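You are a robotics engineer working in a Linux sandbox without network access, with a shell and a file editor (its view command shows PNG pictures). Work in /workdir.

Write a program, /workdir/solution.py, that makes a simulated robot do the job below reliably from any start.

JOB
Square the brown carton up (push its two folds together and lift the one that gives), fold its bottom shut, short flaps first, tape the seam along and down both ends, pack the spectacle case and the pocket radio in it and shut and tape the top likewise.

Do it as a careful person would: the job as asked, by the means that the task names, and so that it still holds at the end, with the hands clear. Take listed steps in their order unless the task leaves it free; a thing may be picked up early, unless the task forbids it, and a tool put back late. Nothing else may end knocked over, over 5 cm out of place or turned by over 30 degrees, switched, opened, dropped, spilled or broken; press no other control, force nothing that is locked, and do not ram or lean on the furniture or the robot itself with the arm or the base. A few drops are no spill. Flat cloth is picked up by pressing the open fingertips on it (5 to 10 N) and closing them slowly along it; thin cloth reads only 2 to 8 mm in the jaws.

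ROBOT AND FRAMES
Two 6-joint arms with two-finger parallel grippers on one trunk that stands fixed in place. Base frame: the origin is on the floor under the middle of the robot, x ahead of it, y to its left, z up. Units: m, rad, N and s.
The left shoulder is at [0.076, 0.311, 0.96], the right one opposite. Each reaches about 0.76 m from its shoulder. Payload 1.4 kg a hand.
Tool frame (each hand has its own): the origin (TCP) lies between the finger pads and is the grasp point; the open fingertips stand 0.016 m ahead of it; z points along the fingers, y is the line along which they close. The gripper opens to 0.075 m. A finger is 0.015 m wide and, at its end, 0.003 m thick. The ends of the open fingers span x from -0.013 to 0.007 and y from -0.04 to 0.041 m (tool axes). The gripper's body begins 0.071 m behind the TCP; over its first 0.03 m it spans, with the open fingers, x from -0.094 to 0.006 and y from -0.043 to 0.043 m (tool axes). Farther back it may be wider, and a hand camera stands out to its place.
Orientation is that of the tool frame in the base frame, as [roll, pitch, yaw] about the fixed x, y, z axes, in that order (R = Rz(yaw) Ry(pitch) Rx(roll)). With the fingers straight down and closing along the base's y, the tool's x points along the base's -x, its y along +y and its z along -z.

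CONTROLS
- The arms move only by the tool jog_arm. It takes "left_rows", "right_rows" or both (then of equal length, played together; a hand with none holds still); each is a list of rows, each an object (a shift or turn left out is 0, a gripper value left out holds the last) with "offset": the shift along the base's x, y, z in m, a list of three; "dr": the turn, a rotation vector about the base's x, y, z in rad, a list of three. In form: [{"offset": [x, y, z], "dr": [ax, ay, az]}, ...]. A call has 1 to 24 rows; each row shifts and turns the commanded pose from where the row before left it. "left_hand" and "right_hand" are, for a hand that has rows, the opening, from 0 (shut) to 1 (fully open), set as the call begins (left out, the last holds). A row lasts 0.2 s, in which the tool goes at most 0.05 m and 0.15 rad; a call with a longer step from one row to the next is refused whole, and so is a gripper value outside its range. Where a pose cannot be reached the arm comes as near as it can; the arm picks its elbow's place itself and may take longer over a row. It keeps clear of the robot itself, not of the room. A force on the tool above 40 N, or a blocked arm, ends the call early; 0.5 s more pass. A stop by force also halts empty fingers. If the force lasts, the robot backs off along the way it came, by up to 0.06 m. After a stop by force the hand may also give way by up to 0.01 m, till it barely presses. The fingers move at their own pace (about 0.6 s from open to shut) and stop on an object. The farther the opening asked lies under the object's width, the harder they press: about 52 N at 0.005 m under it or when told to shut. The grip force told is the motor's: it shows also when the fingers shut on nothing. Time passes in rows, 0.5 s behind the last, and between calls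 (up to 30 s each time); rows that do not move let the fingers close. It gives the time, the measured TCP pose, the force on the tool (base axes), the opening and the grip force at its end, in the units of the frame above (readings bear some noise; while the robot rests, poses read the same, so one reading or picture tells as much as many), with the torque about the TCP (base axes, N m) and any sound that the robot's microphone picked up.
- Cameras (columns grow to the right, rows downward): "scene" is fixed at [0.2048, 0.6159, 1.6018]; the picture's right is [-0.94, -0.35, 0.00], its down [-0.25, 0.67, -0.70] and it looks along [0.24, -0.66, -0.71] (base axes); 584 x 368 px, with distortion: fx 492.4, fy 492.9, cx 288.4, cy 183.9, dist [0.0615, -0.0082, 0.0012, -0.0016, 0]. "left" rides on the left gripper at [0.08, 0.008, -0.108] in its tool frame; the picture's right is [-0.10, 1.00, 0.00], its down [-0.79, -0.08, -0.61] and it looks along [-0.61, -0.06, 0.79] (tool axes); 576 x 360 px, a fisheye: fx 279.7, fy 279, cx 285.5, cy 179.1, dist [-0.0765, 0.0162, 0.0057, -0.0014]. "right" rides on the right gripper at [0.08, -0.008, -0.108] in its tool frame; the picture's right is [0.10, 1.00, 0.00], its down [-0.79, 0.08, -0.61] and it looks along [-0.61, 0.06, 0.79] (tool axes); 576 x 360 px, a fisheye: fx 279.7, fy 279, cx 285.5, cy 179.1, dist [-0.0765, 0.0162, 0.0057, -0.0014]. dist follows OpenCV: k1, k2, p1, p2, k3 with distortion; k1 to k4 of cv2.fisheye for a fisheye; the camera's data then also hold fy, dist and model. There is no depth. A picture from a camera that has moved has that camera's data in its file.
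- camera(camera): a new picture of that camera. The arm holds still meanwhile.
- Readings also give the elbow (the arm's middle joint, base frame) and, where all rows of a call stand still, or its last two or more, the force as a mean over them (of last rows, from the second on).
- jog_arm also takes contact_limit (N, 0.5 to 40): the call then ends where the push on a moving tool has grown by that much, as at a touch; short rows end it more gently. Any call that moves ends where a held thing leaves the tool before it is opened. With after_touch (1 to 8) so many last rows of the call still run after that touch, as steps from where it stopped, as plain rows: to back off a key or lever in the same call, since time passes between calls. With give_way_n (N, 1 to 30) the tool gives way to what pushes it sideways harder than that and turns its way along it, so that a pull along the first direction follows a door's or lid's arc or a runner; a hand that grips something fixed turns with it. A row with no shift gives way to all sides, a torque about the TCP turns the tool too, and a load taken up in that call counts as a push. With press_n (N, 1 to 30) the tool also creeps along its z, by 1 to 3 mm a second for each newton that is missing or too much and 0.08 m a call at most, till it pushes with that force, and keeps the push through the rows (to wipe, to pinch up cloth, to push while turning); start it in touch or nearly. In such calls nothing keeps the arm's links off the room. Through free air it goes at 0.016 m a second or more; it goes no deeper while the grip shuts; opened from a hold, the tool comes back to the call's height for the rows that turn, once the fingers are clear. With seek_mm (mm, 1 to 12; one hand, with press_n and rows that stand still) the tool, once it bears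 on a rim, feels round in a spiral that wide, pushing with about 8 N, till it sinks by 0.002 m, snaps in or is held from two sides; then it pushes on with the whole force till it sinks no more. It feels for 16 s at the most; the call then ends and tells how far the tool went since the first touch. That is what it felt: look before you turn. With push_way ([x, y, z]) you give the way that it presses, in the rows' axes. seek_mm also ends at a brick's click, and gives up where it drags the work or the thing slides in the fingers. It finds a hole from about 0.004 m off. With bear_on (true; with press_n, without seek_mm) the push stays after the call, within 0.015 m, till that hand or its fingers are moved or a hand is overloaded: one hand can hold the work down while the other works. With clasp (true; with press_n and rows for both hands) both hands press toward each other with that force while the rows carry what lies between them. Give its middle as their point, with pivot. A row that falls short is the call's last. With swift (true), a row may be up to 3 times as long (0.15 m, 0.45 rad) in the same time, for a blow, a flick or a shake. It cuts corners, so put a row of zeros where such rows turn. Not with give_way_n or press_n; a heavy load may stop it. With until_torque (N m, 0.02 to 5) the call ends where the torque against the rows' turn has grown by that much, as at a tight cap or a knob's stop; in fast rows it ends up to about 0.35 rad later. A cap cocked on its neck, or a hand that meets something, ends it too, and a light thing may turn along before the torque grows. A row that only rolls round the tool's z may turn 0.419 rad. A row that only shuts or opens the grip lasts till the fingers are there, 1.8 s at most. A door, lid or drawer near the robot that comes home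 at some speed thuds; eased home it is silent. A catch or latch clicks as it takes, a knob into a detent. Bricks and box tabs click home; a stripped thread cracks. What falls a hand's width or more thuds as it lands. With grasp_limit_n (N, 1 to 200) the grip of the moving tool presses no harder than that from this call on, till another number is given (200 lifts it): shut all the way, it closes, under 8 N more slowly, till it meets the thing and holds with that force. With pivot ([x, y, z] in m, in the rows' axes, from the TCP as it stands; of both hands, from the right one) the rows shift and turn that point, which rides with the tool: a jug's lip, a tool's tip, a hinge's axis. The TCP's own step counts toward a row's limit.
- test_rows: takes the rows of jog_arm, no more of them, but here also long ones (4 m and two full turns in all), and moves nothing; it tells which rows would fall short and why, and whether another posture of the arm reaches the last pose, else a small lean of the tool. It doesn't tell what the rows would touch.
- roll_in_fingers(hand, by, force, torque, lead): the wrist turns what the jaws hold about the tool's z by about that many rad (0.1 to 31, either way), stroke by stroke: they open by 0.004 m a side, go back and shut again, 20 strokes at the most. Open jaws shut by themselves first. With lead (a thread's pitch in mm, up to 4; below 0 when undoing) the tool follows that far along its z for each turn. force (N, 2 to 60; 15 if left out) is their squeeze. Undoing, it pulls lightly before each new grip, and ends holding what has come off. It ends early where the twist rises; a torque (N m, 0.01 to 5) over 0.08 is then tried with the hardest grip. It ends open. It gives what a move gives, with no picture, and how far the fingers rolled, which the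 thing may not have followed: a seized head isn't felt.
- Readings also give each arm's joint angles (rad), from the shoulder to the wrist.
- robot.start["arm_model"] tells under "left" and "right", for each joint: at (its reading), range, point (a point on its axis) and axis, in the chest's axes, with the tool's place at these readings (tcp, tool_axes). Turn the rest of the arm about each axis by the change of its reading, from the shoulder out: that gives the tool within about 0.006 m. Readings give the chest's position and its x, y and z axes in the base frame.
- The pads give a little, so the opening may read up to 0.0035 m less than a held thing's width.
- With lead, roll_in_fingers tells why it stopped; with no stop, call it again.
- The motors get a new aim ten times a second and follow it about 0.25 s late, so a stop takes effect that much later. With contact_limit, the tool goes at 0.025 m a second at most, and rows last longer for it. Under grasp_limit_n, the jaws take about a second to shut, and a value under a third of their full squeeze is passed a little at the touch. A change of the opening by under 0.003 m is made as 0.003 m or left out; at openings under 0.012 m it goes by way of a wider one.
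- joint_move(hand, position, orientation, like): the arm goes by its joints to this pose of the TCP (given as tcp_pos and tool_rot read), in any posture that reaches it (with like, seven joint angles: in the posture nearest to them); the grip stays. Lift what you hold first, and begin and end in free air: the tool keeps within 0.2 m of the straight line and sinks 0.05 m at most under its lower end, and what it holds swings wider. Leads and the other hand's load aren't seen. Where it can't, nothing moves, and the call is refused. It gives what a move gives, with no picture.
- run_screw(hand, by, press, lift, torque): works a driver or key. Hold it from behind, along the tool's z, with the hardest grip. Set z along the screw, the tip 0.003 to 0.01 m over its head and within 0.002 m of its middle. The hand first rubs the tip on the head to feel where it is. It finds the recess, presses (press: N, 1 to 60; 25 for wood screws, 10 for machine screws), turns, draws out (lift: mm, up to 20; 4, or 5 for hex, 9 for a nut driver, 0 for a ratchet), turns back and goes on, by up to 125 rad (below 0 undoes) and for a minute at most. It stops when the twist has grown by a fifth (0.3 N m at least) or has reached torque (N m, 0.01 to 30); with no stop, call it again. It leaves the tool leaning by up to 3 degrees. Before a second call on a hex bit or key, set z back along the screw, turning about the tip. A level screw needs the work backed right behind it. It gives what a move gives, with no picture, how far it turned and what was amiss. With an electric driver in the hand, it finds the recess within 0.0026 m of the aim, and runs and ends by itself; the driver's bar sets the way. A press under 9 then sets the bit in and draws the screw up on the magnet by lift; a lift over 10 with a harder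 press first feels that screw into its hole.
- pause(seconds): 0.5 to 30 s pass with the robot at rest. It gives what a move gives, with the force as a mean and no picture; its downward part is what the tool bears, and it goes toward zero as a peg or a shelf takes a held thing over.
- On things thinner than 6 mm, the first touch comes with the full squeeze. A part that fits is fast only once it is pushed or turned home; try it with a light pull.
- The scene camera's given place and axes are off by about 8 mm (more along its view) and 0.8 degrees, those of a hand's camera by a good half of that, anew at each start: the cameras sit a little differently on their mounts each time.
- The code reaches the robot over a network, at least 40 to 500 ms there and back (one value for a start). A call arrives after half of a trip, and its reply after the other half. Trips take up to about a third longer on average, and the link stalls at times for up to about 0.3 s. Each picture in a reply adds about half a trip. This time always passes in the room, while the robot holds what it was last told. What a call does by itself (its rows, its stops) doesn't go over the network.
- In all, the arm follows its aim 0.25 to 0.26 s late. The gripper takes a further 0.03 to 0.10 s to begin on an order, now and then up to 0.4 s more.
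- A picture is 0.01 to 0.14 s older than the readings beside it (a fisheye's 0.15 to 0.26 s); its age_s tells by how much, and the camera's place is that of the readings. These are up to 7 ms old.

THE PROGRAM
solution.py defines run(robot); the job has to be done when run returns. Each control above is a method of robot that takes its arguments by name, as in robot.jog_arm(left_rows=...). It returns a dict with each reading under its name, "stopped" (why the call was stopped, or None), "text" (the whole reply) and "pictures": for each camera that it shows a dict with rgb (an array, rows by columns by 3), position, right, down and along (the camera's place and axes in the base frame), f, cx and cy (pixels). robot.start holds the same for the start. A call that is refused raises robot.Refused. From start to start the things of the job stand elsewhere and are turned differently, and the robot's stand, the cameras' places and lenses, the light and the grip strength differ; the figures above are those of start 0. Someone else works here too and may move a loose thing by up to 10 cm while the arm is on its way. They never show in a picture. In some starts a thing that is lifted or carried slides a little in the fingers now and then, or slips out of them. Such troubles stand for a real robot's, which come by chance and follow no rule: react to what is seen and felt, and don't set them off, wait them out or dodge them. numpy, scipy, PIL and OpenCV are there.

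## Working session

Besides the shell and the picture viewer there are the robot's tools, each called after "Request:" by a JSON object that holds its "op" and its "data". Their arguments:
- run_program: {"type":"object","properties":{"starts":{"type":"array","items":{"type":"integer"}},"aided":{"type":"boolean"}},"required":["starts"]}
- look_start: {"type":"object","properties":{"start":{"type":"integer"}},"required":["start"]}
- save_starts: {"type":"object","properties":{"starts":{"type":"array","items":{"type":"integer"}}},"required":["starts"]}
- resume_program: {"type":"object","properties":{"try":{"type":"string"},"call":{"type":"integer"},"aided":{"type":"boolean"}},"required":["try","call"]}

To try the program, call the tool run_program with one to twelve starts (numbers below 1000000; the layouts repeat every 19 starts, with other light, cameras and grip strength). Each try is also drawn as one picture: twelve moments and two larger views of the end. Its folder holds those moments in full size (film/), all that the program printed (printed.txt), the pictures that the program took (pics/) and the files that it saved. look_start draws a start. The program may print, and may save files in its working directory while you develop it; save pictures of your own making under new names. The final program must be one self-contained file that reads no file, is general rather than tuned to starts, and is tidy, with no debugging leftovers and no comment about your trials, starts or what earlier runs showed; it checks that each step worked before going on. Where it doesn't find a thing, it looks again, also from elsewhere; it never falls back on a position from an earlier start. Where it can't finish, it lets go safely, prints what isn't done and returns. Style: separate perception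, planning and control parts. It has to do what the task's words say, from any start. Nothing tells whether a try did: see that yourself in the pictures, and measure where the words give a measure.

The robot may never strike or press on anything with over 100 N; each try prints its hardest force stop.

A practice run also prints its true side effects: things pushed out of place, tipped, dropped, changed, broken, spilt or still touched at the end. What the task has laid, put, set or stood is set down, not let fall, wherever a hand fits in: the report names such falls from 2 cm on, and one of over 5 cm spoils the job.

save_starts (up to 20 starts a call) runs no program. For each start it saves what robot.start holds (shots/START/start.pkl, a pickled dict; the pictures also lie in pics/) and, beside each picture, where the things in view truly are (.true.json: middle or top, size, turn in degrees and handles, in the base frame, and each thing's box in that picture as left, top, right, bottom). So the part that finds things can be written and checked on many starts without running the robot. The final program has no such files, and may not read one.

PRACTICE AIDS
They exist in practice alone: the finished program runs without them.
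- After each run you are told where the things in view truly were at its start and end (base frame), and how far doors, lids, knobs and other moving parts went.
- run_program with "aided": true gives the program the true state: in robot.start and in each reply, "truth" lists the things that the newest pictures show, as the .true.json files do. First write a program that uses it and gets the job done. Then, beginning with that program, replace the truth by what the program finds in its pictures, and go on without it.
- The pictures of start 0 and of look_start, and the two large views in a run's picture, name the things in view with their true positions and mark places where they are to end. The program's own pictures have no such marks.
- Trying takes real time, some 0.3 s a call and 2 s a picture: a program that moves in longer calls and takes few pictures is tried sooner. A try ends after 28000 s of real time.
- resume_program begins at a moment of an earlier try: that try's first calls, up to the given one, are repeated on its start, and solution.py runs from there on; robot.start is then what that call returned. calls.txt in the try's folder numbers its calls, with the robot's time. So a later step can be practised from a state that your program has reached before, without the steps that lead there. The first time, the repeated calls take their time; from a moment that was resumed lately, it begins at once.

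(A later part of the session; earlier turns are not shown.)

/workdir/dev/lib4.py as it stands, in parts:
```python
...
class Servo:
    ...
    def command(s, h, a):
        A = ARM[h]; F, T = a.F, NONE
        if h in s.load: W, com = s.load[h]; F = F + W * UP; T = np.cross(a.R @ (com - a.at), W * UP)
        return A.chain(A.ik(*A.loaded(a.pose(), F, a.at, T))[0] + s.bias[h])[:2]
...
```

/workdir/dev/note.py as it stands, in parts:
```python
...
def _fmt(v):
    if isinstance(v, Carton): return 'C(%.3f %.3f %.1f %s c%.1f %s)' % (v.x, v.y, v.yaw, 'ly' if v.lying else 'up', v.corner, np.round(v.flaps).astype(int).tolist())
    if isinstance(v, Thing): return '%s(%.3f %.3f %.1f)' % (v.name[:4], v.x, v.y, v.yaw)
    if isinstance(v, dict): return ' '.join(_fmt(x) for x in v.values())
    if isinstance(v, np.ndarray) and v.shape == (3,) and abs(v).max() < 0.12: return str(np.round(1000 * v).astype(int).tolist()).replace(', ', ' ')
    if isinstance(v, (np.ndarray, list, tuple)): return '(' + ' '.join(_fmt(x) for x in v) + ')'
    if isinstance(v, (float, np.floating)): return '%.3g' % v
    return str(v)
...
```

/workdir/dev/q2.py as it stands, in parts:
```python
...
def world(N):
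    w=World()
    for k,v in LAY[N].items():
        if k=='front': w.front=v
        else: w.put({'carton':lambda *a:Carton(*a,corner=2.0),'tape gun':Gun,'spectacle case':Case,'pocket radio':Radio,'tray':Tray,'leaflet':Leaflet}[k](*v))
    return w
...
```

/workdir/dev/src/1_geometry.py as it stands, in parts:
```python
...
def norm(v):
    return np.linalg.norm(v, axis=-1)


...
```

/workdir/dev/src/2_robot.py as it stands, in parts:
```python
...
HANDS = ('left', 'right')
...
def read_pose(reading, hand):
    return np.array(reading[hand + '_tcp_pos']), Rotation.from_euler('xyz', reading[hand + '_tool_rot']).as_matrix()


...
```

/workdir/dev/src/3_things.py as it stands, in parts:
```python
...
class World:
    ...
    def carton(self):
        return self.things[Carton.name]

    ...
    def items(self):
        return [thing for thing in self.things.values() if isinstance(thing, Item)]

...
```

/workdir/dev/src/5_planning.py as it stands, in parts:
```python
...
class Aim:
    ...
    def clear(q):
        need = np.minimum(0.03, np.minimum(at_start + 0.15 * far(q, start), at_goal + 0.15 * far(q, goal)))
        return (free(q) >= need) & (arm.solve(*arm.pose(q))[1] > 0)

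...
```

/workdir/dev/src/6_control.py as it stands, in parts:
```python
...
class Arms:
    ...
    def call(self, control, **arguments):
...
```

View /tmp/a.png

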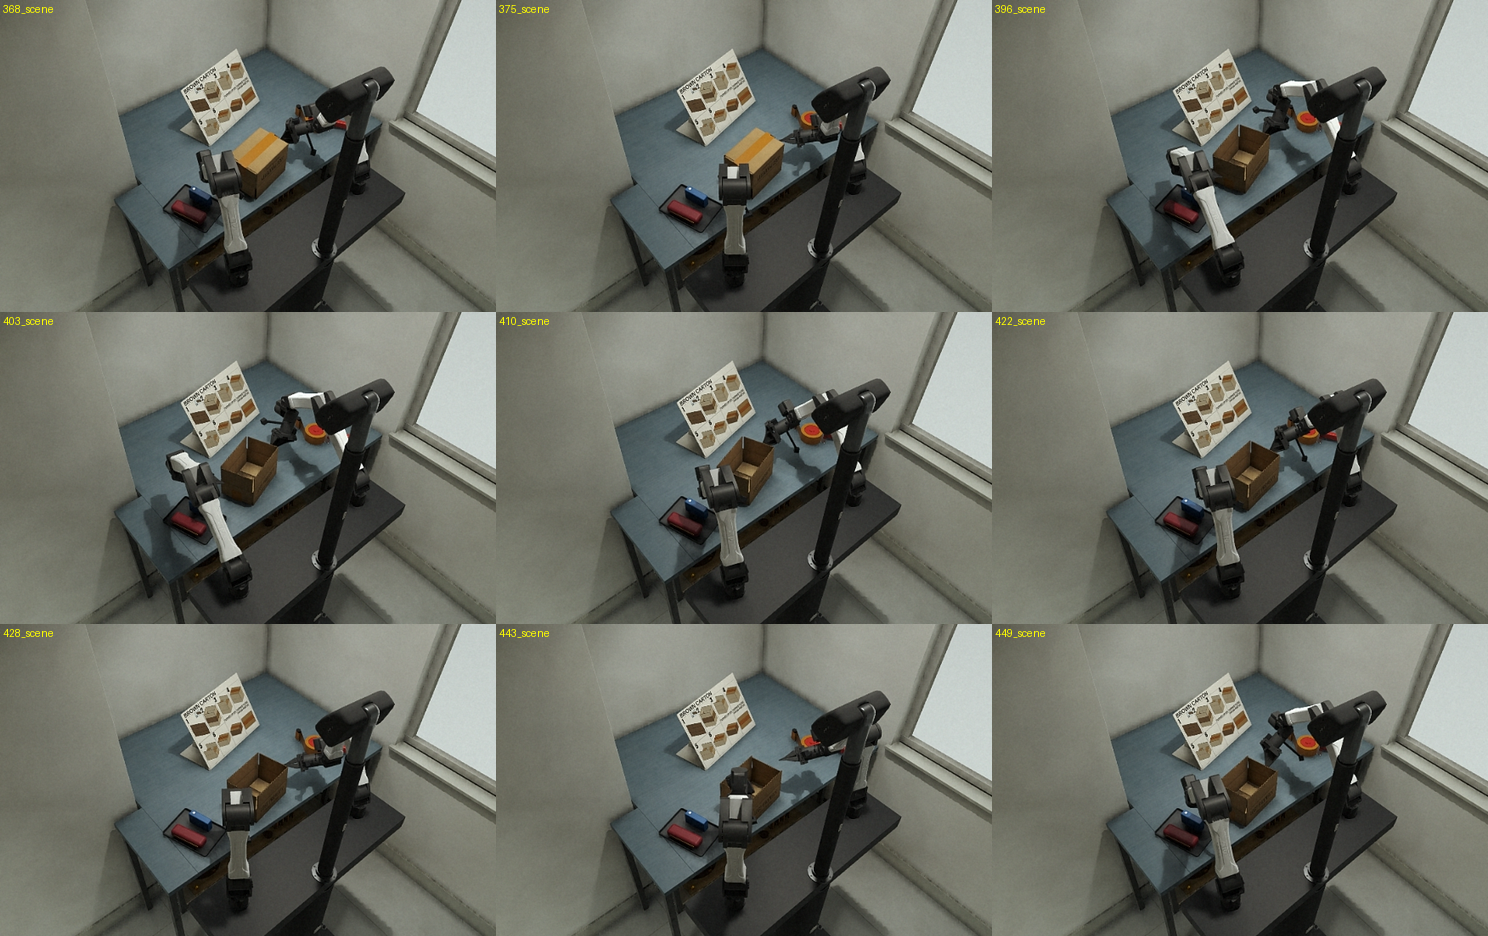

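```bash
cd /workdir; tail -32 runs/130_start1040/calls.txt | cut -c1-60 | paste - - - -; ls runs/130_start1040/pics | tail -12 | tr '\n' ' '; cat dev/hook.py; cat dev/note.py; cat dev/go.sh
```

```text
425 741.9 s jog_arm	426 743.8 s jog_arm	427 745.0 s jog_arm	428 746.1 s jog_arm
429 749.4 s jog_arm	430 751.1 s jog_arm	431 752.5 s jog_arm	432 758.1 s jog_arm
433 759.4 s pause	434 759.6 s camera	435 760.0 s camera	436 760.4 s camera
437 762.9 s jog_arm	438 764.0 s jog_arm	439 765.9 s jog_arm	440 768.1 s jog_arm
441 769.8 s jog_arm	442 771.0 s jog_arm	443 772.1 s jog_arm	444 774.2 s jog_arm
445 775.2 s jog_arm	446 776.7 s jog_arm	447 778.4 s pause	448 779.3 s joint_move
449 780.3 s joint_move	450 781.2 s jog_arm	451 783.1 s jog_arm	452 785.0 s jog_arm
453 786.2 s pause	454 786.4 s camera	455 786.8 s camera	456 787.2 s camera
469_left.json 469_left.png 470_right.json 470_right.png 471_scene.json 471_scene.png 489_left.json 489_left.png 490_right.json 490_right.png 491_scene.json 491_scene.png 

# ---- dev hook: truth log, saved state
import pickle, base64, zlib, traceback, sys, time, dataclasses, os
CALL = [0]; NO = [0]; TRUTH = {}; SHOTS = []; LOG = []; STOP = None; RESUME = None; JOB = [None]
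def freeze(v):
    if isinstance(v, type): return ('@t', v.__name__)
    if isinstance(v, Packing): return ('@p', v.kind.__name__, PACKINGS[v.kind].index(v))
    if dataclasses.is_dataclass(v): return ('@d', type(v).__name__, {f.name: freeze(getattr(v, f.name)) for f in dataclasses.fields(v)})
    if isinstance(v, (World, Calibration)): return ('@o', type(v).__name__, freeze(vars(v)))
    if isinstance(v, (Stroke, Box)): return ('@s', tuple(v), type(v).__name__)
    if isinstance(v, dict): return {k: freeze(x) for k, x in v.items()}
    if isinstance(v, (list, tuple)): return type(v)(freeze(x) for x in v)
    return v.copy() if isinstance(v, np.ndarray) else v
def thaw(v):
    if isinstance(v, tuple) and v and isinstance(v[0], str):
        if v[0] == '@t': return globals()[v[1]]
        if v[0] == '@p': return PACKINGS[globals()[v[1]]][v[2]]
        if v[0] == '@s': return globals()[v[2]](*v[1])
        if v[0] == '@d':
            K = globals()[v[1]]; return K(**{k: thaw(x) for k, x in v[2].items() if k in {f.name for f in dataclasses.fields(K)}})
        if v[0] == '@o':
            o = globals()[v[1]](); vars(o).update(thaw(v[2])); return o
    if isinstance(v, dict): return {k: thaw(x) for k, x in v.items()}
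    if isinstance(v, (list, tuple)): return type(v)(thaw(x) for x in v)
    return v
def true_carton(T):
    W = {n.split()[2]: t for n, t in T.items() if n.endswith('wall')}; C = {k: np.array(t['centre']) for k, t in W.items()}
    f = T.get('brown carton'); o = {}
    if f: C['front'] = np.array(f['centre']); o['yaw'] = f['yaw']; o['tilt'] = f['tilt']
    for k in ('left', 'right', 'back'):
        if k in W: o['corner'] = W[k]['now'] if k != 'back' else 180 - W[k]['now']; break
    for a, b in (('front', 'back'), ('left', 'right')):
        if a in C and b in C: o['c'] = (C[a] + C[b]) / 2
    if 'c' not in o and f and f['tilt'] < 3 and 'corner' in o: o['c'] = C['front'] + 0.075 * cos(o['corner']) * heading(f['yaw'])
    if 'left' in C and 'right' in C: o['yaw'] = bearing(C['right'] - C['left']); o['roll'] = np.degrees(np.arcsin(unit(C['right'] - C['left'])[2]))
    o['flaps'] = ' '.join(m[0] + ':' + '/'.join('%.0f' % T[n]['now'] if n in T else '-' for n in ('brown carton %s %s flap' % (w, m) for w in ('left', 'right', 'front', 'back'))) for m in ('bottom', 'top'))
    return o
def true_other(T, name):
    n = {'tape gun': 'red tape gun', 'tray': 'lost property tray'}.get(name, name)
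    if n not in T: return None
    t = T[n]; c = np.array(t['centre'])
    if name == 'tape gun': c = c + yawed(t['yaw']) @ [-0.075, -0.018, 0]
    return dict(c=c, yaw=t['yaw'] + 90 * (name in ('spectacle case', 'tray')), tilt=t['tilt'])
def versus(thing, T):
    o = true_carton(T) if thing.name == 'carton' else true_other(T, thing.name)
    if not o or not T: return ''
    s = 'ERR'
    if 'c' in o: s += ' %.0f %.0f' % tuple(1000 * (thing.place - o['c'])[:2]) + ' z%.3f' % o['c'][2]
    if 'yaw' in o: s += ' y%.1f' % wrap(thing.yaw - o['yaw'], 180)
    if 'tilt' in o: s += ' t%d' % o['tilt']
    if 'corner' in o: s += ' c=%.0f' % o['corner']
    return s + ' ' + o.get('flaps', '')
_call, _view, _locate, _shoot, _survey = Arms.call, Eyes.view, Eyes.locate, Eyes.shoot, Eyes.survey
def call_(self, control, **a):
    CALL[0] += 1; r = _call(self, control, **a)
    if control == 'camera': TRUTH.update({t['name']: t for t in r.get('truth', [])})
    if r.get('stopped') or any('out of reach' in k for k in r): both('  #%d STOP' % CALL[0], str(r.get('stopped'))[:150], [k[:5] + str(r[k])[:90] for k in r if 'out of reach' in k])
    if r.get('heard') and str(r['heard']).replace('rip', '').replace('snap', '').strip(', '): both('  #%d heard' % CALL[0], str(r['heard'])[:60])
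    return r
def view_(self, name, picture, reading):
    v = _view(self, name, picture, reading)
    v.raw = dict(name=name, call=CALL[0] if reading is not self.arms.robot.start else 0, lens={k: x for k, x in picture.items() if k != 'rgb'}, tint=v.tint,
                 reading={k: x for k, x in reading.items() if k not in ('pictures', 'text', 'truth', 'arm_model')}, shapes={h: hand_spheres(reading[h + '_finger_gap']) for h in HANDS})
    return v
def shoot_(self, *a, **k):
    TRUTH.clear(); return _shoot(self, *a, **k)
def dump():
    pickle.dump(LOG, open('looks.pkl', 'wb'))
def locate_(self, name, views, *a, **k):
    LOG.append(dict(name=name, call=CALL[0], views=[v.raw for v in views], world=freeze(self.world), cal=freeze(self.calibration), truth=dict(TRUTH), args=freeze((a, k)),
                    by=[sys._getframe(i).f_code.co_name for i in (1, 2, 3)])); dump()
    SEEN.clear(); ok = _locate(self, name, views, *a, **k)
    NO[0] += not ok
    (both if not ok and NO[0] < 7 or 'look' not in QUIET else lambda *a: print(*a, file=DETAIL, flush=True))('  #%d look' % CALL[0], 'ok' if ok else 'NO', *SEEN, _fmt(self.world.things[name]), versus(self.world.things[name], TRUTH))
    return ok
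_load = Eyes.locate_load
def load_(self, hand, views):
    LOG.append(dict(name='load', call=CALL[0], views=[v.raw for v in views], world=freeze(self.world), cal=freeze(self.calibration), truth=dict(TRUTH), hand=hand, load=freeze(self.arms.load[hand]), by=[sys._getframe(i).f_code.co_name for i in (1, 2, 3)])); dump()
    return _load(self, hand, views)
Eyes.locate_load = load_
def survey_(self, views):
    ok = _survey(self, views); print('  #%d survey' % CALL[0], ok, *[n[:4] + ' ' + versus(t, TRUTH).split(' b:')[0] for n, t in self.world.things.items() if n != 'leaflet']); return ok
Arms.call, Eyes.view, Eyes.locate, Eyes.shoot, Eyes.survey = call_, view_, locate_, shoot_, survey_
def both(*a): print(*a); print(*a, file=DETAIL, flush=True)
TROUBLES = []; MOST = 3
SEEN = []; _note = note
def note(tag, *a):
    if tag == 'locate': SEEN.append(','.join('%.2f/%.1f' % (s.agreement, 1000 * s.doubt) for s in a[1]))
    elif tag == 'TROUBLE':
        both('#%d TROUBLE' % CALL[0], [f.name for f in traceback.extract_tb(a[0].__traceback__)[1:] if f.name not in ('<lambda>', 'follow', 'send', 'sweep', 'track')]); TROUBLES.append(1)
        if len(TROUBLES) >= MOST: raise KeyboardInterrupt
    elif tag in QUIET: print(tag, *map(_fmt, a), file=DETAIL, flush=True)
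    else: _note(tag, *a)
    if tag == 'STEP':
        j = JOB[0]; print('#%d t=%.0f' % (CALL[0], j.arms.reading['time']), a[0], file=DETAIL)
        pickle.dump(dict(call=CALL[0], step=a[0], job=freeze({k: v for k, v in vars(j).items() if k not in ('arms', 'eyes')}), tints=j.eyes.tints,
                         arms=freeze({k: v for k, v in vars(j.arms).items() if k not in ('robot', 'reading')})), open('state_%d.pkl' % CALL[0], 'wb'))
        print('#%d %s' % (CALL[0], a[0][:12]), end=' ')
        if STOP and a[0].startswith(STOP): raise KeyboardInterrupt
QUIET |= {'drag', 'rim', 'place', 'slide', 'upend', 'clasp', 'crease', 'fold', 'roll', 'attitude', 'survey', 'STEP', 'steadying', 'packing for', 'look', 'gap', 'pressing', 'strokes', 'upending', 'creasing', 'peek', 'squaring place', 'folding place', 'taping place', 'tipping place', 'parking place', 'packing place'}
DETAIL = open('detail.txt', 'w') if 'OFFLINE' not in globals() else open(os.devnull, 'w')
_init, _steps, _run = Job.__init__, Job.steps, run
def init_(self, robot):
    _init(self, robot); JOB[0] = self
    if RESUME:
        S = pickle.loads(zlib.decompress(base64.b64decode(RESUME))); CALL[0] = S['call']
        vars(self).update(thaw(S['job'])); vars(self.arms).update(thaw(S['arms'])); self.eyes = Eyes(self.arms, self.world); self.eyes.tints = S['tints']; self.first = S['step']
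        for n in self.world.things: self.world.otherwise.setdefault(n, ())
def steps_(self):
    L = _steps(self); first = vars(self).pop('first', None)
    return L[[s[0] for s in L].index(first):] if first else L
Job.__init__, Job.steps = init_, steps_
def run(robot):
    t = time.process_time()
    try: _run(robot)
    except KeyboardInterrupt: pass
    except Exception as e: print('#%d FAIL' % CALL[0], repr(e), [f.name + ':%d' % f.lineno for f in traceback.extract_tb(e.__traceback__)[2:]])
    print('end #%d t=%.0f cpu=%.0f' % (CALL[0], JOB[0].arms.reading['time'], time.process_time() - t))
_follow = Arms.follow
def follow_(self, paths, step, **o):
    try: return _follow(self, paths, step, **o)
    finally:
        for h, p in paths.items():
            d = norm(p[-1][0] - read_pose(self.reading, h)[0])
            if d > 0.07: print('  #%d lead' % CALL[0], h, '%.3f' % d, [f.name for f in traceback.extract_stack()[-6:-2]], np.round(self.bias[h], 2), file=DETAIL)
Arms.follow = follow_


QUIET = set()
def _fmt(v):
    if isinstance(v, Carton): return 'C(%.3f %.3f %.1f %s c%.1f %s)' % (v.x, v.y, v.yaw, 'ly' if v.lying else 'up', v.corner, np.round(v.flaps).astype(int).tolist())
    if isinstance(v, Thing): return '%s(%.3f %.3f %.1f)' % (v.name[:4], v.x, v.y, v.yaw)
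    if isinstance(v, dict): return ' '.join(_fmt(x) for x in v.values())
    if isinstance(v, np.ndarray) and v.shape == (3,) and abs(v).max() < 0.12: return str(np.round(1000 * v).astype(int).tolist()).replace(', ', ' ')
    if isinstance(v, (np.ndarray, list, tuple)): return '(' + ' '.join(_fmt(x) for x in v) + ')'
    if isinstance(v, (float, np.floating)): return '%.3g' % v
    return str(v)
def note(tag, *a):
    if tag not in QUIET: print(tag, *map(_fmt, a), flush=True)
#!/bin/bash
# go.sh [-s 'stop step'] [-r runs/NNN_startS/state_C.pkl] [extra hook files]: dev build
cd /workdir; : > /tmp/opt.py
while getopts "s:r:" o; do case $o in
 s) echo "STOP = '$OPTARG'" >> /tmp/opt.py;;
 r) python -c "import base64,zlib;print('RESUME =',repr(base64.b64encode(zlib.compress(open('$OPTARG','rb').read()))))" >> /tmp/opt.py;;
esac; done; shift $((OPTIND-1))
cat dev/src/*.py dev/note.py dev/hook.py /tmp/opt.py "$@" > solution.py; python -m py_compile solution.py
```

```bash
cd /workdir; sed -n 130,349p dev/src/4_perception.py
```

```text
Match = namedtuple('Match', 'marks normals pixels sought')


def match_outline(view, thing, marks, screens, reach):
    """Seeks the thing's outline within `reach` pixels of where the model puts it; the boxes `screens` may hide it."""
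    boxes, (numbers, places, edges) = core_of(thing), marks
    points = mark_points(boxes, numbers, places)
    ways = np.array([box.axes for box in boxes])[numbers, :, edges]
    aside = unit(np.cross(ways, points - view.place)) * norm(points - view.place)[:, None] / view.lens['f']
    aside *= np.where(view.hits(points + 0.3 * aside, boxes), -1, 1)[:, None]
    hit = view.hits(points + np.array([0.3, 2.5, 6, -2.0])[:, None, None] * aside, boxes)
    core, points = view.project(points), points + thing.rounding * unit(aside)
    pixels = view.project(points)
    chosen = np.flatnonzero(~hit[:3].any(0) & hit[3] & (view.shade('seen', pixels) > 0.5))
    chosen = chosen[~view.hits(points[chosen] + 3 * aside[chosen], screens, 0.98)]
    points, pixels, aside = points[chosen], pixels[chosen], aside[chosen]
    normals = unit(view.project(points + 0.001 * ways[chosen]) - pixels) @ np.array([[0, 1.0], [-1, 0]])
    normals *= np.sign(((view.project(points + aside) - pixels) * normals).sum(-1))[:, None]
    steps = np.arange(-reach - 3, reach + 4)
    profile = view.shade(thing.colour, pixels[:, None] + steps[:, None] * normals[:, None])
    windows = np.lib.stride_tricks.sliding_window_view(profile, 7, axis=1)
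    fall = windows @ np.array([1, 1, 1, 0, -1, -1, -1]) / 3
    best = np.argmax(fall - 0.25 * np.abs(steps[3:-3]) / reach, axis=1)
    window, fall = windows[np.arange(len(best)), best], fall[np.arange(len(best)), best]
    drops = np.maximum(-np.diff(window), 0) + 1e-6
    offset = best - reach + drops @ np.arange(-2.5, 3) / drops.sum(-1)
    found = pixels + offset[:, None] * normals
    beyond = found + 4 * normals
    clear = view.shade('clear', beyond) > 0.5
    good = (fall > 0.45) & clear
    return Match(chosen[good], normals[good], (found - pixels + core[chosen])[good], clear.sum())


def mount_shift(hand, views):
    """How far the hand's camera sits off its nominal place, in the tool frame, told by where it sees the open tips."""
    place, axes = camera_mount(hand)
    view, dark = views[0], np.min([view.colours['dark'] for view in views], 0)
    wedge = np.array([(0.002, 0.001, 0.016), (0.002, 0.003, 0.016), (-0.012, 0.004, 0.016), (0.004, 0.001, -0.01),
                      (-0.036, 0.001, -0.01), (-0.036, 0.01, -0.01), (0.004, 0.01, -0.01)])

    def pixels(points, shift=ZERO):
        return view.project(view.place + (points - place - shift) @ axes @ view.read_axes.T)

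    slopes, offsets = [np.eye(3) / 0.004], [ZERO]
    for side in (-1, 1):
        finger = (wedge + [0, OPEN / 2, 0]) * [1, side, 1]
        left, top = np.round(pixels(finger[0])).astype(int) - [16, 10]
        outline = cv2.convexHull(np.round((pixels(finger) - [left, top]) * 16).astype(np.int32))
        pattern = cv2.fillConvexPoly(np.zeros((36, 33), np.uint8), outline, 255, cv2.LINE_AA, 4).astype(np.float32)
        likeness = cv2.matchTemplate(dark[top - 24:top + 60, left - 26:left + 59], pattern, cv2.TM_CCOEFF_NORMED)
        _, best, _, found = cv2.minMaxLoc(likeness)
        if 0.8 < best < 0.995:
            slopes.append(np.array([pixels(finger[0], step) - pixels(finger[0]) for step in np.eye(3) / 1e3]).T * 1e3)
            offsets.append(np.subtract(found, [26, 24]))
    return np.linalg.lstsq(np.vstack(slopes), np.concatenate(offsets), rcond=None)[0]


def likeness(views, probes, poses, screens=()):
    """For rows of x, y and yaw: how well the probes show their colours, from -0.5 to 1, summed over the views.

    A view does not count against a place that the screens hide from it.
    """
    total = 0
    for points, colour in probes:
        world = points @ np.swapaxes(yawed(poses[:, 2]), 1, 2) + (poses * [1, 1, 0])[:, None]
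        for view in views:
            pixels = view.project(world)
            shown = (1.5 * view.shade(colour, pixels) - 0.5 * view.shade('clear', pixels)).sum(-1)
            total = total + np.where(view.hits(world.mean(1), screens, 1), np.maximum(shown, 0), shown)
    return total / sum(len(points) for points, _ in probes)


def search(views, thing, spread, screens=()):
    """Where about the views show the thing, given the spread of its x, y and yaw; and how well they show it there."""
    def rate(poses):
        return likeness(views, probes, poses, screens)

    probes, start = thing.probes(), np.array([thing.x, thing.y, thing.yaw])
    poses = start + np.array(spread) * np.random.default_rng(0).uniform(-1, 1, (int(300 + 2e4 * spread[0]), 3))
    poses[0] = start
    scores = rate(poses)
    tops = [maximise(rate, poses[k], [0.02, 0.02, 12], 48, 6) for k in np.argsort(-scores)[:3]]
    score, pose = max(tops, key=lambda top: top[0])
    yaws = pose[2] + spread[2] * np.linspace(-1, 1, 61)
    spun = np.column_stack([(pose + yawed(pose[2]) @ thing.HUB - yawed(yaws) @ thing.HUB)[:, :2], yaws])
    score, pose = maximise(rate, spun[np.argmax(rate(spun))], [0.008, 0.008, 4], 48, 4)
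    return (thing.at(pose, pose[2]), score) if score > 1.04 * scores[0] + 0.02 else (thing, scores[0])


def align(view, things):
    """Turns a camera that is not calibrated yet until it roughly sees the things where they are."""
    start = view.error.copy()

    def score(turn):
        view.error = start + np.r_[ZERO, turn]
        return sum(likeness([view], probes, pose)[0] for probes, pose in placed_probes) - 5 * turn @ turn

    placed_probes = [(thing.probes(), np.array([[thing.x, thing.y, thing.yaw]])) for thing in things]
    score(maximise(lambda turns: np.array([score(turn) for turn in turns]), ZERO, [0.035] * 3, 40, 5)[1])


def table_edge(views, start, inward, aside):
    """Where the table's colour begins on the way inward from a point, seen on a strip that reaches aside from there."""
    way = start + TABLE * UP + np.arange(0, 0.5, 0.004)[:, None] * inward
    points = way[:, None] + np.linspace(0, 1, 40)[:, None] * aside
    cover = sum(view.shade('worktop', view.project(points)).mean(1) for view in views)
    return way[4 + np.argmax(np.convolve(cover, [1, 1, 1, 1, 0, -1, -1, -1, -1], 'valid'))]


def taped_spots(views, carton):
    """For spots along a shut carton's seam: whether they are in view, and whether tape lies on both flaps there."""
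    own = lattice(np.linspace(-0.098, 0.098, 11), (-0.058, 0.058, -0.007, 0.007), RIM)
    points, seen, taped = (carton.centre + own @ carton.axes.T).reshape(-1, 4, 3), False, False
    for view in views:
        pixels = view.project(points)
        warmth = view.shade('warmth', pixels)
        open_view = ((view.shade('brown', pixels) > 0.3) & (view.shade('clear', pixels) > 0.5)).all(1)
        open_view &= unit(view.place - points[:, 0])[:, 2] > 0.3
        seen, taped = seen | open_view, taped | open_view & (warmth[:, 2:].min(1) - warmth[:, :2].mean(1) > 0.2)
    return seen, taped


class Sighting(namedtuple('Sighting', 'thing agreement doubt lesson')):
    """A fitted thing, the share of its outline that the pictures bear out, and how uncertain its place is."""

    @property
    def worth(self):
        return self.agreement * (self.doubt < (0.013 if self.agreement > 0.75 else 0.009))


class Calibration:
    """What the pictures have told of the errors of the readings.

    The state holds, for each arm, the offsets of its six joints and a shift, then the scene camera's shift and turn.
    """
    ARM_SPREAD = [0.01, 0.02, 0.025, 0.05, 0.03, 0.04, 0.004, 0.004, 0.004]
    SPREAD = np.array(2 * ARM_SPREAD + [0.01] * 3 + [0.012] * 3)
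    WOBBLE = np.array([0.002] * 3 + [0.007] * 3)

    def __init__(self):
        self.state, self.covariance = np.zeros(24), np.diag(self.SPREAD ** 2)
        self.mount = {hand: ZERO for hand in HANDS}

    def offsets(self, hand):
        return np.split(self.state[9 * HANDS.index(hand):][:9], [6])

    def camera_errors(self, view, states):
        if view.name not in HANDS:
            return states[:, 18:]
        arm, own = ARMS[view.name], states[:, 9 * HANDS.index(view.name):]
        (tcp, axes), (true_tcp, true_axes) = arm.pose(view.joints), arm.pose(view.joints + own[:, :6])
        place = true_tcp + own[:, 6:9] + true_axes @ ((view.read_place - tcp) @ axes + self.mount[view.name])
        return np.hstack([place - view.read_place, turn_between(axes, true_axes)])

    def correct(self, view):
        view.error = self.camera_errors(view, self.state[None])[0]
        return view

    def fit(self, views, things, screens, reaches=(10, 7, 5, 3, 3)):
        """Fits things and cameras to the outlines together. Gives the sightings."""
        spreads = [self.WOBBLE * (1 if view.name in HANDS else 0.1) for view in views] + [t.leeway for t in things]
        ends = np.cumsum([24] + [len(spread) for spread in spreads])
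        slots = [slice(a, b) for a, b in zip(ends, ends[1:])]
        prior = np.diag(np.r_[np.zeros(24), np.concatenate(spreads) ** -2.0])
        prior[:24, :24] = np.linalg.inv(self.covariance)
        marks = [edge_marks(core_of(thing)) for thing in things]
        x = np.zeros(ends[-1])
        for view, slot in zip(views, slots):
            x[slot] = view.error - self.camera_errors(view, self.state[None])[0]
        for reach in reaches:
            fitted = [thing.varied(x[slot]) for thing, slot in zip(things, slots[len(views):])]
            slopes, misses, sizes, owners, sought = self.linearise(views, fitted, marks, screens, slots, x, reach)
            step = 0 * x
            for _ in range(4):
                weights = 1 / (1 + ((misses + slopes @ step) / (reach / 3)) ** 2) / sizes ** 2
                information = slopes.T @ (slopes * weights[:, None]) + prior
                step = -np.linalg.solve(information, slopes.T @ (weights * misses) + prior @ x)
            x, misses = x + step, misses + slopes @ step
        covariance = np.linalg.inv(information)
        lesson, sightings = (self.state + x[:24], covariance[:24, :24]), []
        for number, (thing, slot) in enumerate(zip(things, slots[len(views):])):
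            borne_out = np.sum((owners == number) & (np.abs(misses) < 1.5 + 0.3 * sizes))
            agreement = borne_out / (sought[number] + 4) / thing.PLAIN
            doubt = np.sqrt(np.trace(covariance[slot, slot][:2, :2]))
            sightings.append(Sighting(thing.varied(x[slot]), agreement, doubt, lesson))
        return sightings

    def learn(self, sighting):
        """Keeps what a sighting tells of the errors, if the model and the pictures agree well."""
        if sighting.agreement > 0.7:
            self.state, covariance = sighting.lesson
            self.covariance = 0.97 * covariance + 0.03 * np.diag(self.SPREAD ** 2) / 4

    def linearise(self, views, things, marks, screens, slots, x, reach):
        """For all outline points that are found: the slopes of their misses, the misses, their scatter and owners."""
        rows, sought = [], np.zeros(len(things))
        shapes = [[core_of(thing.varied(step * 1e-3)) for step in np.diag(thing.leeway)] for thing in things]
        for view, view_slot in zip(views, slots):
            errors = self.camera_errors(view, self.state + x[:24] + np.vstack([np.zeros(24), 1e-5 * np.eye(24)]))
            view.error = errors[0] + x[view_slot]
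            for number, (thing, (numbers, places, _), slot) in enumerate(zip(things, marks, slots[len(views):])):
                others = screens + [box for other in things if other is not thing for box in other.hull()]
                match = match_outline(view, thing, marks[number], others, reach)
                sought[number] += match.sought

                def miss(boxes, error=0):
                    points = mark_points(boxes, numbers[match.marks], places[match.marks])
                    return ((view.project(points, view.error + error) - match.pixels) * match.normals).sum(-1)

                core = core_of(thing)
                here, slopes = miss(core), np.zeros((len(match.marks), len(x)))
                slopes[:, view_slot] = np.array([miss(core, step) - here for step in 1e-5 * np.eye(6)]).T / 1e-5
                slopes[:, :24] = slopes[:, view_slot] @ (errors[1:] - errors[0]).T / 1e-5
                slopes[:, slot] = np.array([miss(boxes) - here for boxes in shapes[number]]).T * 1e3 / thing.leeway
                size = 2 * np.hypot(0.6, 0.001 * view.lens['f'] / norm(thing.centre - view.place))
                rows.append((slopes, here, 0 * here + size, 0 * here + number))
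        return *(np.concatenate(part) for part in zip(*rows)), sought
```

View /workdir/runs/130_start1040/film.png

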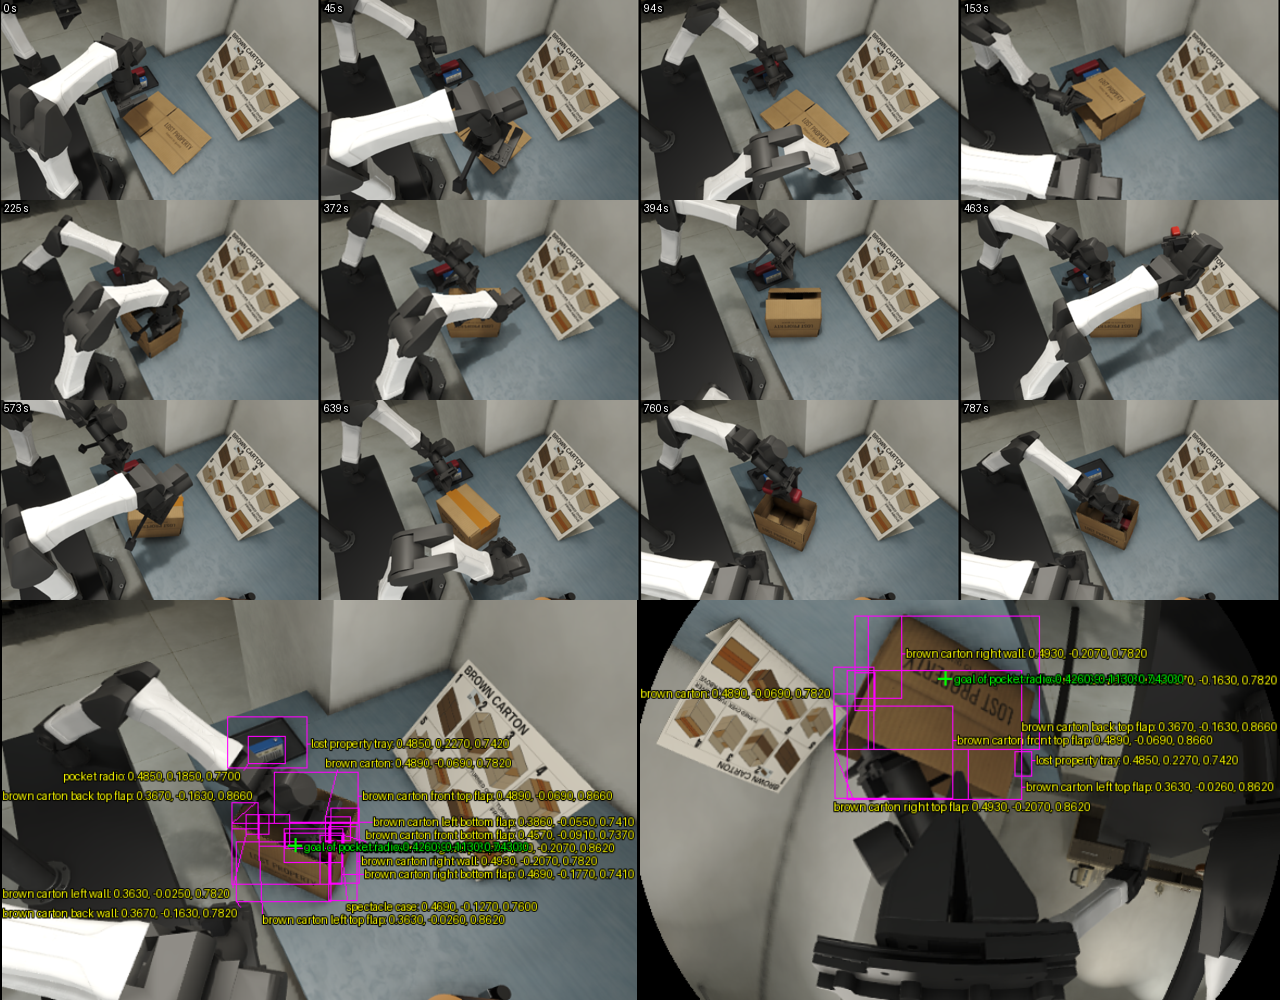

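```bash
cd /workdir; cat > dev/h_tilt.py <<'E'
_note2 = note
def note(tag, *a):
    if tag == 'clasp' and isinstance(sys._getframe(1).f_locals.get('clasping'), Tipping):
        j = JOB[0]; TRUTH.clear(); j.arms.call('camera', camera='scene')
        T = TRUTH; W = {n: np.array(t['centre']) for n, t in T.items() if n.startswith('brown carton')}
        f, b = W.get('brown carton'), W.get('brown carton back wall'); s = ''
        if f is not None and b is not None:
            d = f - b; ac = j.world.carton.across
            if d @ ac < 0 and a[0] < 0.3: FLIP[0] = -1
            d = d * FLIP[0]; s = 'tilt %.0f z %.0f' % (np.degrees(np.arctan2(-d[2], d @ ac)), 1000 * ((f + b)[2] / 2 - 0.7365))
        else: s = 'T %s' % (T.get('brown carton') or T.get('brown carton back wall') or {}).get('tilt')
        lead = [1000 * norm(j.arms.command[h][0] - read_pose(j.arms.reading, h)[0]) for h in HANDS]
        print('  %.2f' % a[0], s, 'half %.0f' % (1000 * a[1]), _fmt(a[2]), _fmt(a[3]), 'lead %.0f %.0f' % tuple(lead))
    return _note2(tag, *a)
FLIP = [1]
E
dev/go.sh -s 'packing the pocket' dev/h_tilt.py
```

```text
(no output)
```

Request:
{"op": "run_program", "data": {"starts": [1040,1044], "aided": true}}

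```text
start 1040: the program ran to its end; ended at 640 s after 371 calls; force stops 0; side effects: found tray was pushed out of place; carton right is still touched; carton left is still touched; picture: runs/131_start1040/film.png
truly, at the start (base frame, m): brown carton middle [0.472, -0.085, 0.737], turned -77.0 degrees; spectacle case middle [0.486, 0.201, 0.757], turned -89.0 degrees; brown carton inside top [0.433, -0.094, 0.813], turned -77.0 degrees; pocket radio middle [0.484, 0.119, 0.77], turned -3.0 degrees; brown carton left bottom flap middle [0.386, -0.069, 0.743], turned to 0.0 degrees (shut 90.0, open 0.0); brown carton front bottom flap middle [0.39, -0.104, 0.737], turned to 0.0 degrees (shut 90.0, open 0.0); brown carton back bottom flap middle [0.423, -0.25, 0.746], turned to 0.0 degrees (shut 90.0, open 0.0); brown carton left wall middle [0.464, -0.051, 0.743], turned to 2.0 degrees (shut 90.0, open 0.0); brown carton back wall middle [0.505, -0.232, 0.746], turned to 178.0 degrees (shut 90.0, open 0.0); brown carton left top flap middle [0.542, -0.034, 0.743], turned to 0.0 degrees (shut 90.0, open 0.0); brown carton front top flap middle [0.554, -0.067, 0.737], turned to 0.0 degrees (shut 90.0, open 0.0); brown carton back top flap middle [0.587, -0.213, 0.746], turned to 0.0 degrees (shut 90.0, open 0.0); lost property tray middle [0.485, 0.161, 0.742], turned -91.0 degrees
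truly, at the end (base frame, m): brown carton middle [0.355, -0.133, 0.856], turned -79.0 degrees; spectacle case middle [0.478, 0.268, 0.757], turned -87.0 degrees; brown carton inside top [0.43, -0.118, 0.896], turned -79.0 degrees; pocket radio middle [0.48, 0.186, 0.77], turned -1.0 degrees; brown carton left wall middle [0.409, -0.012, 0.856], turned to 87.4 degrees (shut 90.0, open 0.0); brown carton right wall middle [0.452, -0.231, 0.856], turned to 87.4 degrees (shut 90.0, open 0.0); brown carton left bottom flap middle [0.415, -0.049, 0.894], turned to 96.0 degrees (shut 90.0, open 0.0); brown carton right bottom flap middle [0.447, -0.194, 0.895], turned to 94.3 degrees (shut 90.0, open 0.0); brown carton right top flap middle [0.452, -0.231, 0.777], turned to -0.0 degrees (shut 90.0, open 0.0); brown carton left top flap middle [0.409, -0.013, 0.777], turned to 1.2 degrees (shut 90.0, open 0.0); brown carton front bottom flap middle [0.392, -0.126, 0.902], turned to 90.4 degrees (shut 90.0, open 0.0); brown carton back bottom flap middle [0.469, -0.117, 0.902], turned to 90.3 degrees (shut 90.0, open 0.0); brown carton front top flap middle [0.355, -0.133, 0.773], turned to 0.4 degrees (shut 90.0, open 0.0); brown carton back wall middle [0.507, -0.11, 0.856], turned to 92.6 degrees (shut 90.0, open 0.0); brown carton back top flap middle [0.506, -0.11, 0.773], turned to 0.3 degrees (shut 90.0, open 0.0); lost property tray middle [0.481, 0.229, 0.742], turned -89.0 degrees
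truly, parts that move: brown carton left bottom flap turns from 90 (shut) to 0 (open) degrees: 0 at the start, 0 to 159.6 on the way, 96 at the end; brown carton front bottom flap turns from 90 (shut) to 0 (open) degrees: 0 at the start, -1.9 to 90.5 on the way, 90.4 at the end; brown carton back bottom flap turns from 90 (shut) to 0 (open) degrees: 0 at the start, -9.4 to 90.3 on the way, 90.3 at the end; brown carton left wall turns from 90 (shut) to 0 (open) degrees: 2 at the start, 2 to 135 on the way, 87.4 at the end; brown carton back wall turns from 90 (shut) to 0 (open) degrees: 178 at the start, 45 to 178 on the way, 92.6 at the end; brown carton left top flap turns from 90 (shut) to 0 (open) degrees: 0 at the start, 0 to 3.1 on the way, 1.2 at the end; brown carton front top flap turns from 90 (shut) to 0 (open) degrees: 0 at the start, -1.5 to 1.7 on the way, 0.4 at the end; brown carton back top flap turns from 90 (shut) to 0 (open) degrees: 0 at the start, -0.8 to 0.7 on the way, 0.3 at the end
#0 finding the    #6 survey True cart ERR 6 0 z0.742 y-0.1 t0 c=2 tape ERR 6 -0 z0.764 y1.3 t0  pock ERR 5 2 z0.770 y-0.6 t0  spec ERR 5 3 z0.757 y-0.2 t0  tray ERR 2 8 z0.742 y-1.1 t0 
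#6 making room #33 squaring the #74 standing it  #98 folding the  #212 laying the t   #216 look NO 0.00/70.7 0.45/39.0 tape(0.449 -0.679 8.3) 
#242 taping the b load 0.808 [-11 -1 0] (0.269 -1.07 0.171)
taped TTTTTTTTTTT
#322 turning the  #371 FAIL KeyError('centre') ['persist:2887', 'turn_over:2797', 'clasp:2351', 'note:3055']
end #371 t=639 cpu=65

start 1044: the program ran to its end; ended at 667 s after 359 calls; force stops 0; side effects: carton right is still touched; carton left is still touched; picture: runs/131_start1044/film.png
truly, at the start (base frame, m): brown carton middle [0.462, -0.156, 0.737], turned -77.0 degrees; spectacle case middle [0.451, 0.243, 0.757], turned -69.0 degrees; brown carton inside top [0.424, -0.165, 0.813], turned -77.0 degrees; pocket radio middle [0.477, 0.166, 0.77], turned 17.0 degrees; brown carton front bottom flap middle [0.381, -0.175, 0.737], turned to 0.0 degrees (shut 90.0, open 0.0); brown carton left bottom flap middle [0.377, -0.14, 0.743], turned to 0.0 degrees (shut 90.0, open 0.0); brown carton back bottom flap middle [0.413, -0.321, 0.746], turned to 0.0 degrees (shut 90.0, open 0.0); brown carton left wall middle [0.455, -0.122, 0.743], turned to 2.0 degrees (shut 90.0, open 0.0); brown carton back wall middle [0.495, -0.303, 0.746], turned to 178.0 degrees (shut 90.0, open 0.0); brown carton left top flap middle [0.533, -0.105, 0.743], turned to 0.0 degrees (shut 90.0, open 0.0); brown carton front top flap middle [0.544, -0.138, 0.737], turned to 0.0 degrees (shut 90.0, open 0.0); brown carton back top flap middle [0.577, -0.284, 0.746], turned to 0.0 degrees (shut 90.0, open 0.0); lost property tray middle [0.464, 0.205, 0.742], turned -71.0 degrees
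truly, at the end (base frame, m): brown carton middle [0.362, -0.127, 0.858], turned -77.0 degrees; spectacle case middle [0.451, 0.243, 0.757], turned -69.0 degrees; brown carton inside top [0.437, -0.109, 0.898], turned -77.0 degrees; pocket radio middle [0.477, 0.166, 0.77], turned 17.0 degrees; brown carton right wall middle [0.462, -0.222, 0.86], turned to 87.4 degrees (shut 90.0, open 0.0); brown carton left wall middle [0.413, -0.004, 0.856], turned to 87.4 degrees (shut 90.0, open 0.0); brown carton right top flap middle [0.462, -0.224, 0.78], turned to -0.0 degrees (shut 90.0, open 0.0); brown carton left top flap middle [0.414, -0.006, 0.776], turned to 1.2 degrees (shut 90.0, open 0.0); brown carton front bottom flap middle [0.399, -0.118, 0.904], turned to 90.3 degrees (shut 90.0, open 0.0); brown carton back bottom flap middle [0.476, -0.107, 0.904], turned to 90.2 degrees (shut 90.0, open 0.0); brown carton front top flap middle [0.363, -0.128, 0.774], turned to 0.3 degrees (shut 90.0, open 0.0); brown carton back top flap middle [0.514, -0.101, 0.774], turned to -0.1 degrees (shut 90.0, open 0.0); lost property tray middle [0.464, 0.205, 0.742], turned -71.0 degrees; red tape gun middle [0.487, -0.578, 0.764], turned 34.0 degrees; carton leaflet middle [0.861, -0.238, 0.868], turned -75.0 degrees
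truly, parts that move: brown carton front bottom flap turns from 90 (shut) to 0 (open) degrees: 0 at the start, -1.6 to 90.4 on the way, 90.3 at the end; brown carton left bottom flap turns from 90 (shut) to 0 (open) degrees: 0 at the start, 0 to 156.3 on the way, 94 at the end; brown carton back bottom flap turns from 90 (shut) to 0 (open) degrees: 0 at the start, -9.3 to 90.2 on the way, 90.2 at the end; brown carton left wall turns from 90 (shut) to 0 (open) degrees: 2 at the start, 2 to 135 on the way, 87.4 at the end; brown carton back wall turns from 90 (shut) to 0 (open) degrees: 178 at the start, 45 to 178 on the way, 92.6 at the end; brown carton left top flap turns from 90 (shut) to 0 (open) degrees: 0 at the start, 0 to 3.2 on the way, 1.2 at the end; brown carton front top flap turns from 90 (shut) to 0 (open) degrees: 0 at the start, -1 to 1.6 on the way, 0.3 at the end; brown carton back top flap turns from 90 (shut) to 0 (open) degrees: 0 at the start, -0.8 to 0.9 on the way, -0.1 at the end
#0 finding the    #6 survey True cart ERR -7 -9 z0.742 y-1.4 t0 c=2 tape ERR -15 -9 z0.764 y0.1 t0  pock ERR 0 -6 z0.770 y-2.8 t0  spec ERR 1 -5 z0.757 y-0.3 t0  tray ERR -3 -2 z0.742 y-3.7 t0 
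#6 making room #6 squaring the #62 standing it  #86 folding the  #199 laying the t   #203 look NO 0.62/9.4 0.62/9.4 tape(0.431 -0.643 24.1) 
#230 taping the b load 0.626 [-9 0 4] (1.12 -1.37 -0.564)
taped TTTTTTTTT.T
#311 turning the  #359 FAIL KeyError('centre') ['persist:2887', 'turn_over:2797', 'clasp:2351', 'note:3055']
end #359 t=666 cpu=69
```

```bash
cd /workdir; sed -i "s/for n, t in T.items() if n.startswith('brown carton')}/for n, t in T.items() if 'centre' in t}/" dev/h_tilt.py; ls runs/131_start1044/state* runs/131_start1040/state* | tr '\n' ' '; dev/go.sh -s 'standing it on' -r runs/131_start1044/state_311.pkl dev/h_tilt.py
```

```text
runs/131_start1040/state_0.pkl runs/131_start1040/state_212.pkl runs/131_start1040/state_242.pkl runs/131_start1040/state_322.pkl runs/131_start1040/state_33.pkl runs/131_start1040/state_6.pkl runs/131_start1040/state_74.pkl runs/131_start1040/state_98.pkl runs/131_start1044/state_0.pkl runs/131_start1044/state_199.pkl runs/131_start1044/state_230.pkl runs/131_start1044/state_311.pkl runs/131_start1044/state_6.pkl runs/131_start1044/state_62.pkl runs/131_start1044/state_86.pkl 
```

Request:
{"op": "resume_program", "data": {"try": "131_start1044", "call": 311, "aided": true}}

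```text
start 1044: the program ran to its end; ended at 697 s after 79 calls; force stops 0; side effects: none; picture: runs/132_start1044/film.png
truly, at the start (base frame, m): brown carton middle [0.462, -0.156, 0.737], turned -77.0 degrees; spectacle case middle [0.451, 0.243, 0.757], turned -69.0 degrees; brown carton inside top [0.424, -0.165, 0.813], turned -77.0 degrees; pocket radio middle [0.477, 0.166, 0.77], turned 17.0 degrees; brown carton front bottom flap middle [0.381, -0.175, 0.737], turned to 0.0 degrees (shut 90.0, open 0.0); brown carton left bottom flap middle [0.377, -0.14, 0.743], turned to 0.0 degrees (shut 90.0, open 0.0); brown carton back bottom flap middle [0.413, -0.321, 0.746], turned to 0.0 degrees (shut 90.0, open 0.0); brown carton left wall middle [0.455, -0.122, 0.743], turned to 2.0 degrees (shut 90.0, open 0.0); brown carton back wall middle [0.495, -0.303, 0.746], turned to 178.0 degrees (shut 90.0, open 0.0); brown carton left top flap middle [0.533, -0.105, 0.743], turned to 0.0 degrees (shut 90.0, open 0.0); brown carton front top flap middle [0.544, -0.138, 0.737], turned to 0.0 degrees (shut 90.0, open 0.0); brown carton back top flap middle [0.577, -0.284, 0.746], turned to 0.0 degrees (shut 90.0, open 0.0); lost property tray middle [0.464, 0.205, 0.742], turned -71.0 degrees
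truly, at the end (base frame, m): brown carton middle [0.476, -0.102, 0.89], turned -74.0 degrees; spectacle case middle [0.451, 0.243, 0.757], turned -69.0 degrees; pocket radio middle [0.477, 0.166, 0.77], turned 17.0 degrees; brown carton right wall middle [0.507, -0.212, 0.813], turned to 87.4 degrees (shut 90.0, open 0.0); brown carton left wall middle [0.447, 0.003, 0.813], turned to 87.4 degrees (shut 90.0, open 0.0); brown carton right top flap middle [0.43, -0.234, 0.814], turned to -0.0 degrees (shut 90.0, open 0.0); brown carton left bottom flap middle [0.495, -0.023, 0.815], turned to 93.9 degrees (shut 90.0, open 0.0); brown carton left top flap middle [0.37, -0.019, 0.813], turned to 1.2 degrees (shut 90.0, open 0.0); brown carton front bottom flap middle [0.52, -0.089, 0.852], turned to 90.2 degrees (shut 90.0, open 0.0); brown carton back bottom flap middle [0.522, -0.096, 0.775], turned to 90.1 degrees (shut 90.0, open 0.0); brown carton back wall middle [0.478, -0.108, 0.737], turned to 92.6 degrees (shut 90.0, open 0.0); brown carton front top flap middle [0.395, -0.124, 0.89], turned to 0.0 degrees (shut 90.0, open 0.0); lost property tray middle [0.464, 0.205, 0.742], turned -71.0 degrees; brown carton back top flap middle [0.397, -0.13, 0.737], turned to 0.3 degrees (shut 90.0, open 0.0); red tape gun middle [0.487, -0.578, 0.764], turned 34.0 degrees; carton leaflet middle [0.861, -0.238, 0.868], turned -75.0 degrees
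truly, parts that move: brown carton front bottom flap turns from 90 (shut) to 0 (open) degrees: 0 at the start, -1.6 to 90.4 on the way, 90.2 at the end; brown carton left bottom flap turns from 90 (shut) to 0 (open) degrees: 0 at the start, 0 to 156.3 on the way, 93.9 at the end; brown carton back bottom flap turns from 90 (shut) to 0 (open) degrees: 0 at the start, -9.3 to 90.2 on the way, 90.1 at the end; brown carton left wall turns from 90 (shut) to 0 (open) degrees: 2 at the start, 2 to 135 on the way, 87.4 at the end; brown carton back wall turns from 90 (shut) to 0 (open) degrees: 178 at the start, 45 to 178 on the way, 92.6 at the end; brown carton left top flap turns from 90 (shut) to 0 (open) degrees: 0 at the start, 0 to 3.2 on the way, 1.2 at the end; brown carton front top flap turns from 90 (shut) to 0 (open) degrees: 0 at the start, -1 to 4.7 on the way, 0 at the end; brown carton back top flap turns from 90 (shut) to 0 (open) degrees: 0 at the start, -0.8 to 1.8 on the way, 0.3 at the end
#311 turning the    0.00 tilt 0 z 119 half 112 [2 -2 7] [-2 -1 0] lead 46 38
  0.00 T 90 half 112 [4 -2 7] [2 -2 0] lead 43 41
  0.02 T 90 half 112 [3 -1 -2] [-1 -2 -4] lead 45 41
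  0.04 T 90 half 113 [-6 3 -11] [-2 3 -2] lead 53 37
  0.06 T 98 half 113 [-4 3 -7] [-2 3 2] lead 57 35
  0.12 T 108 half 111 [1 2 0] [-3 4 3] lead 80 49
  0.25 T 119 half 111 [1 -5 9] [3 -4 -4] lead 67 57
  0.38 T 131 half 112 [1 3 -2] [0 1 4] lead 68 54
  0.50 T 142 half 112 [0 0 3] [0 0 0] lead 58 54
  0.62 T 153 half 112 [1 0 -1] [1 0 1] lead 54 55
  0.75 T 164 half 112 [1 0 1] [1 0 -1] lead 46 56
  0.88 T 174 half 112 [-1 0 0] [0 0 1] lead 43 56
  1.00 tilt 90 z 78 half 112 [1 1 0] [2 1 7] lead 40 54
  1.00 tilt 90 z 78 half 112 [1 1 0] [2 1 7] lead 41 54
#390 standing it  end #390 t=695 cpu=17
```

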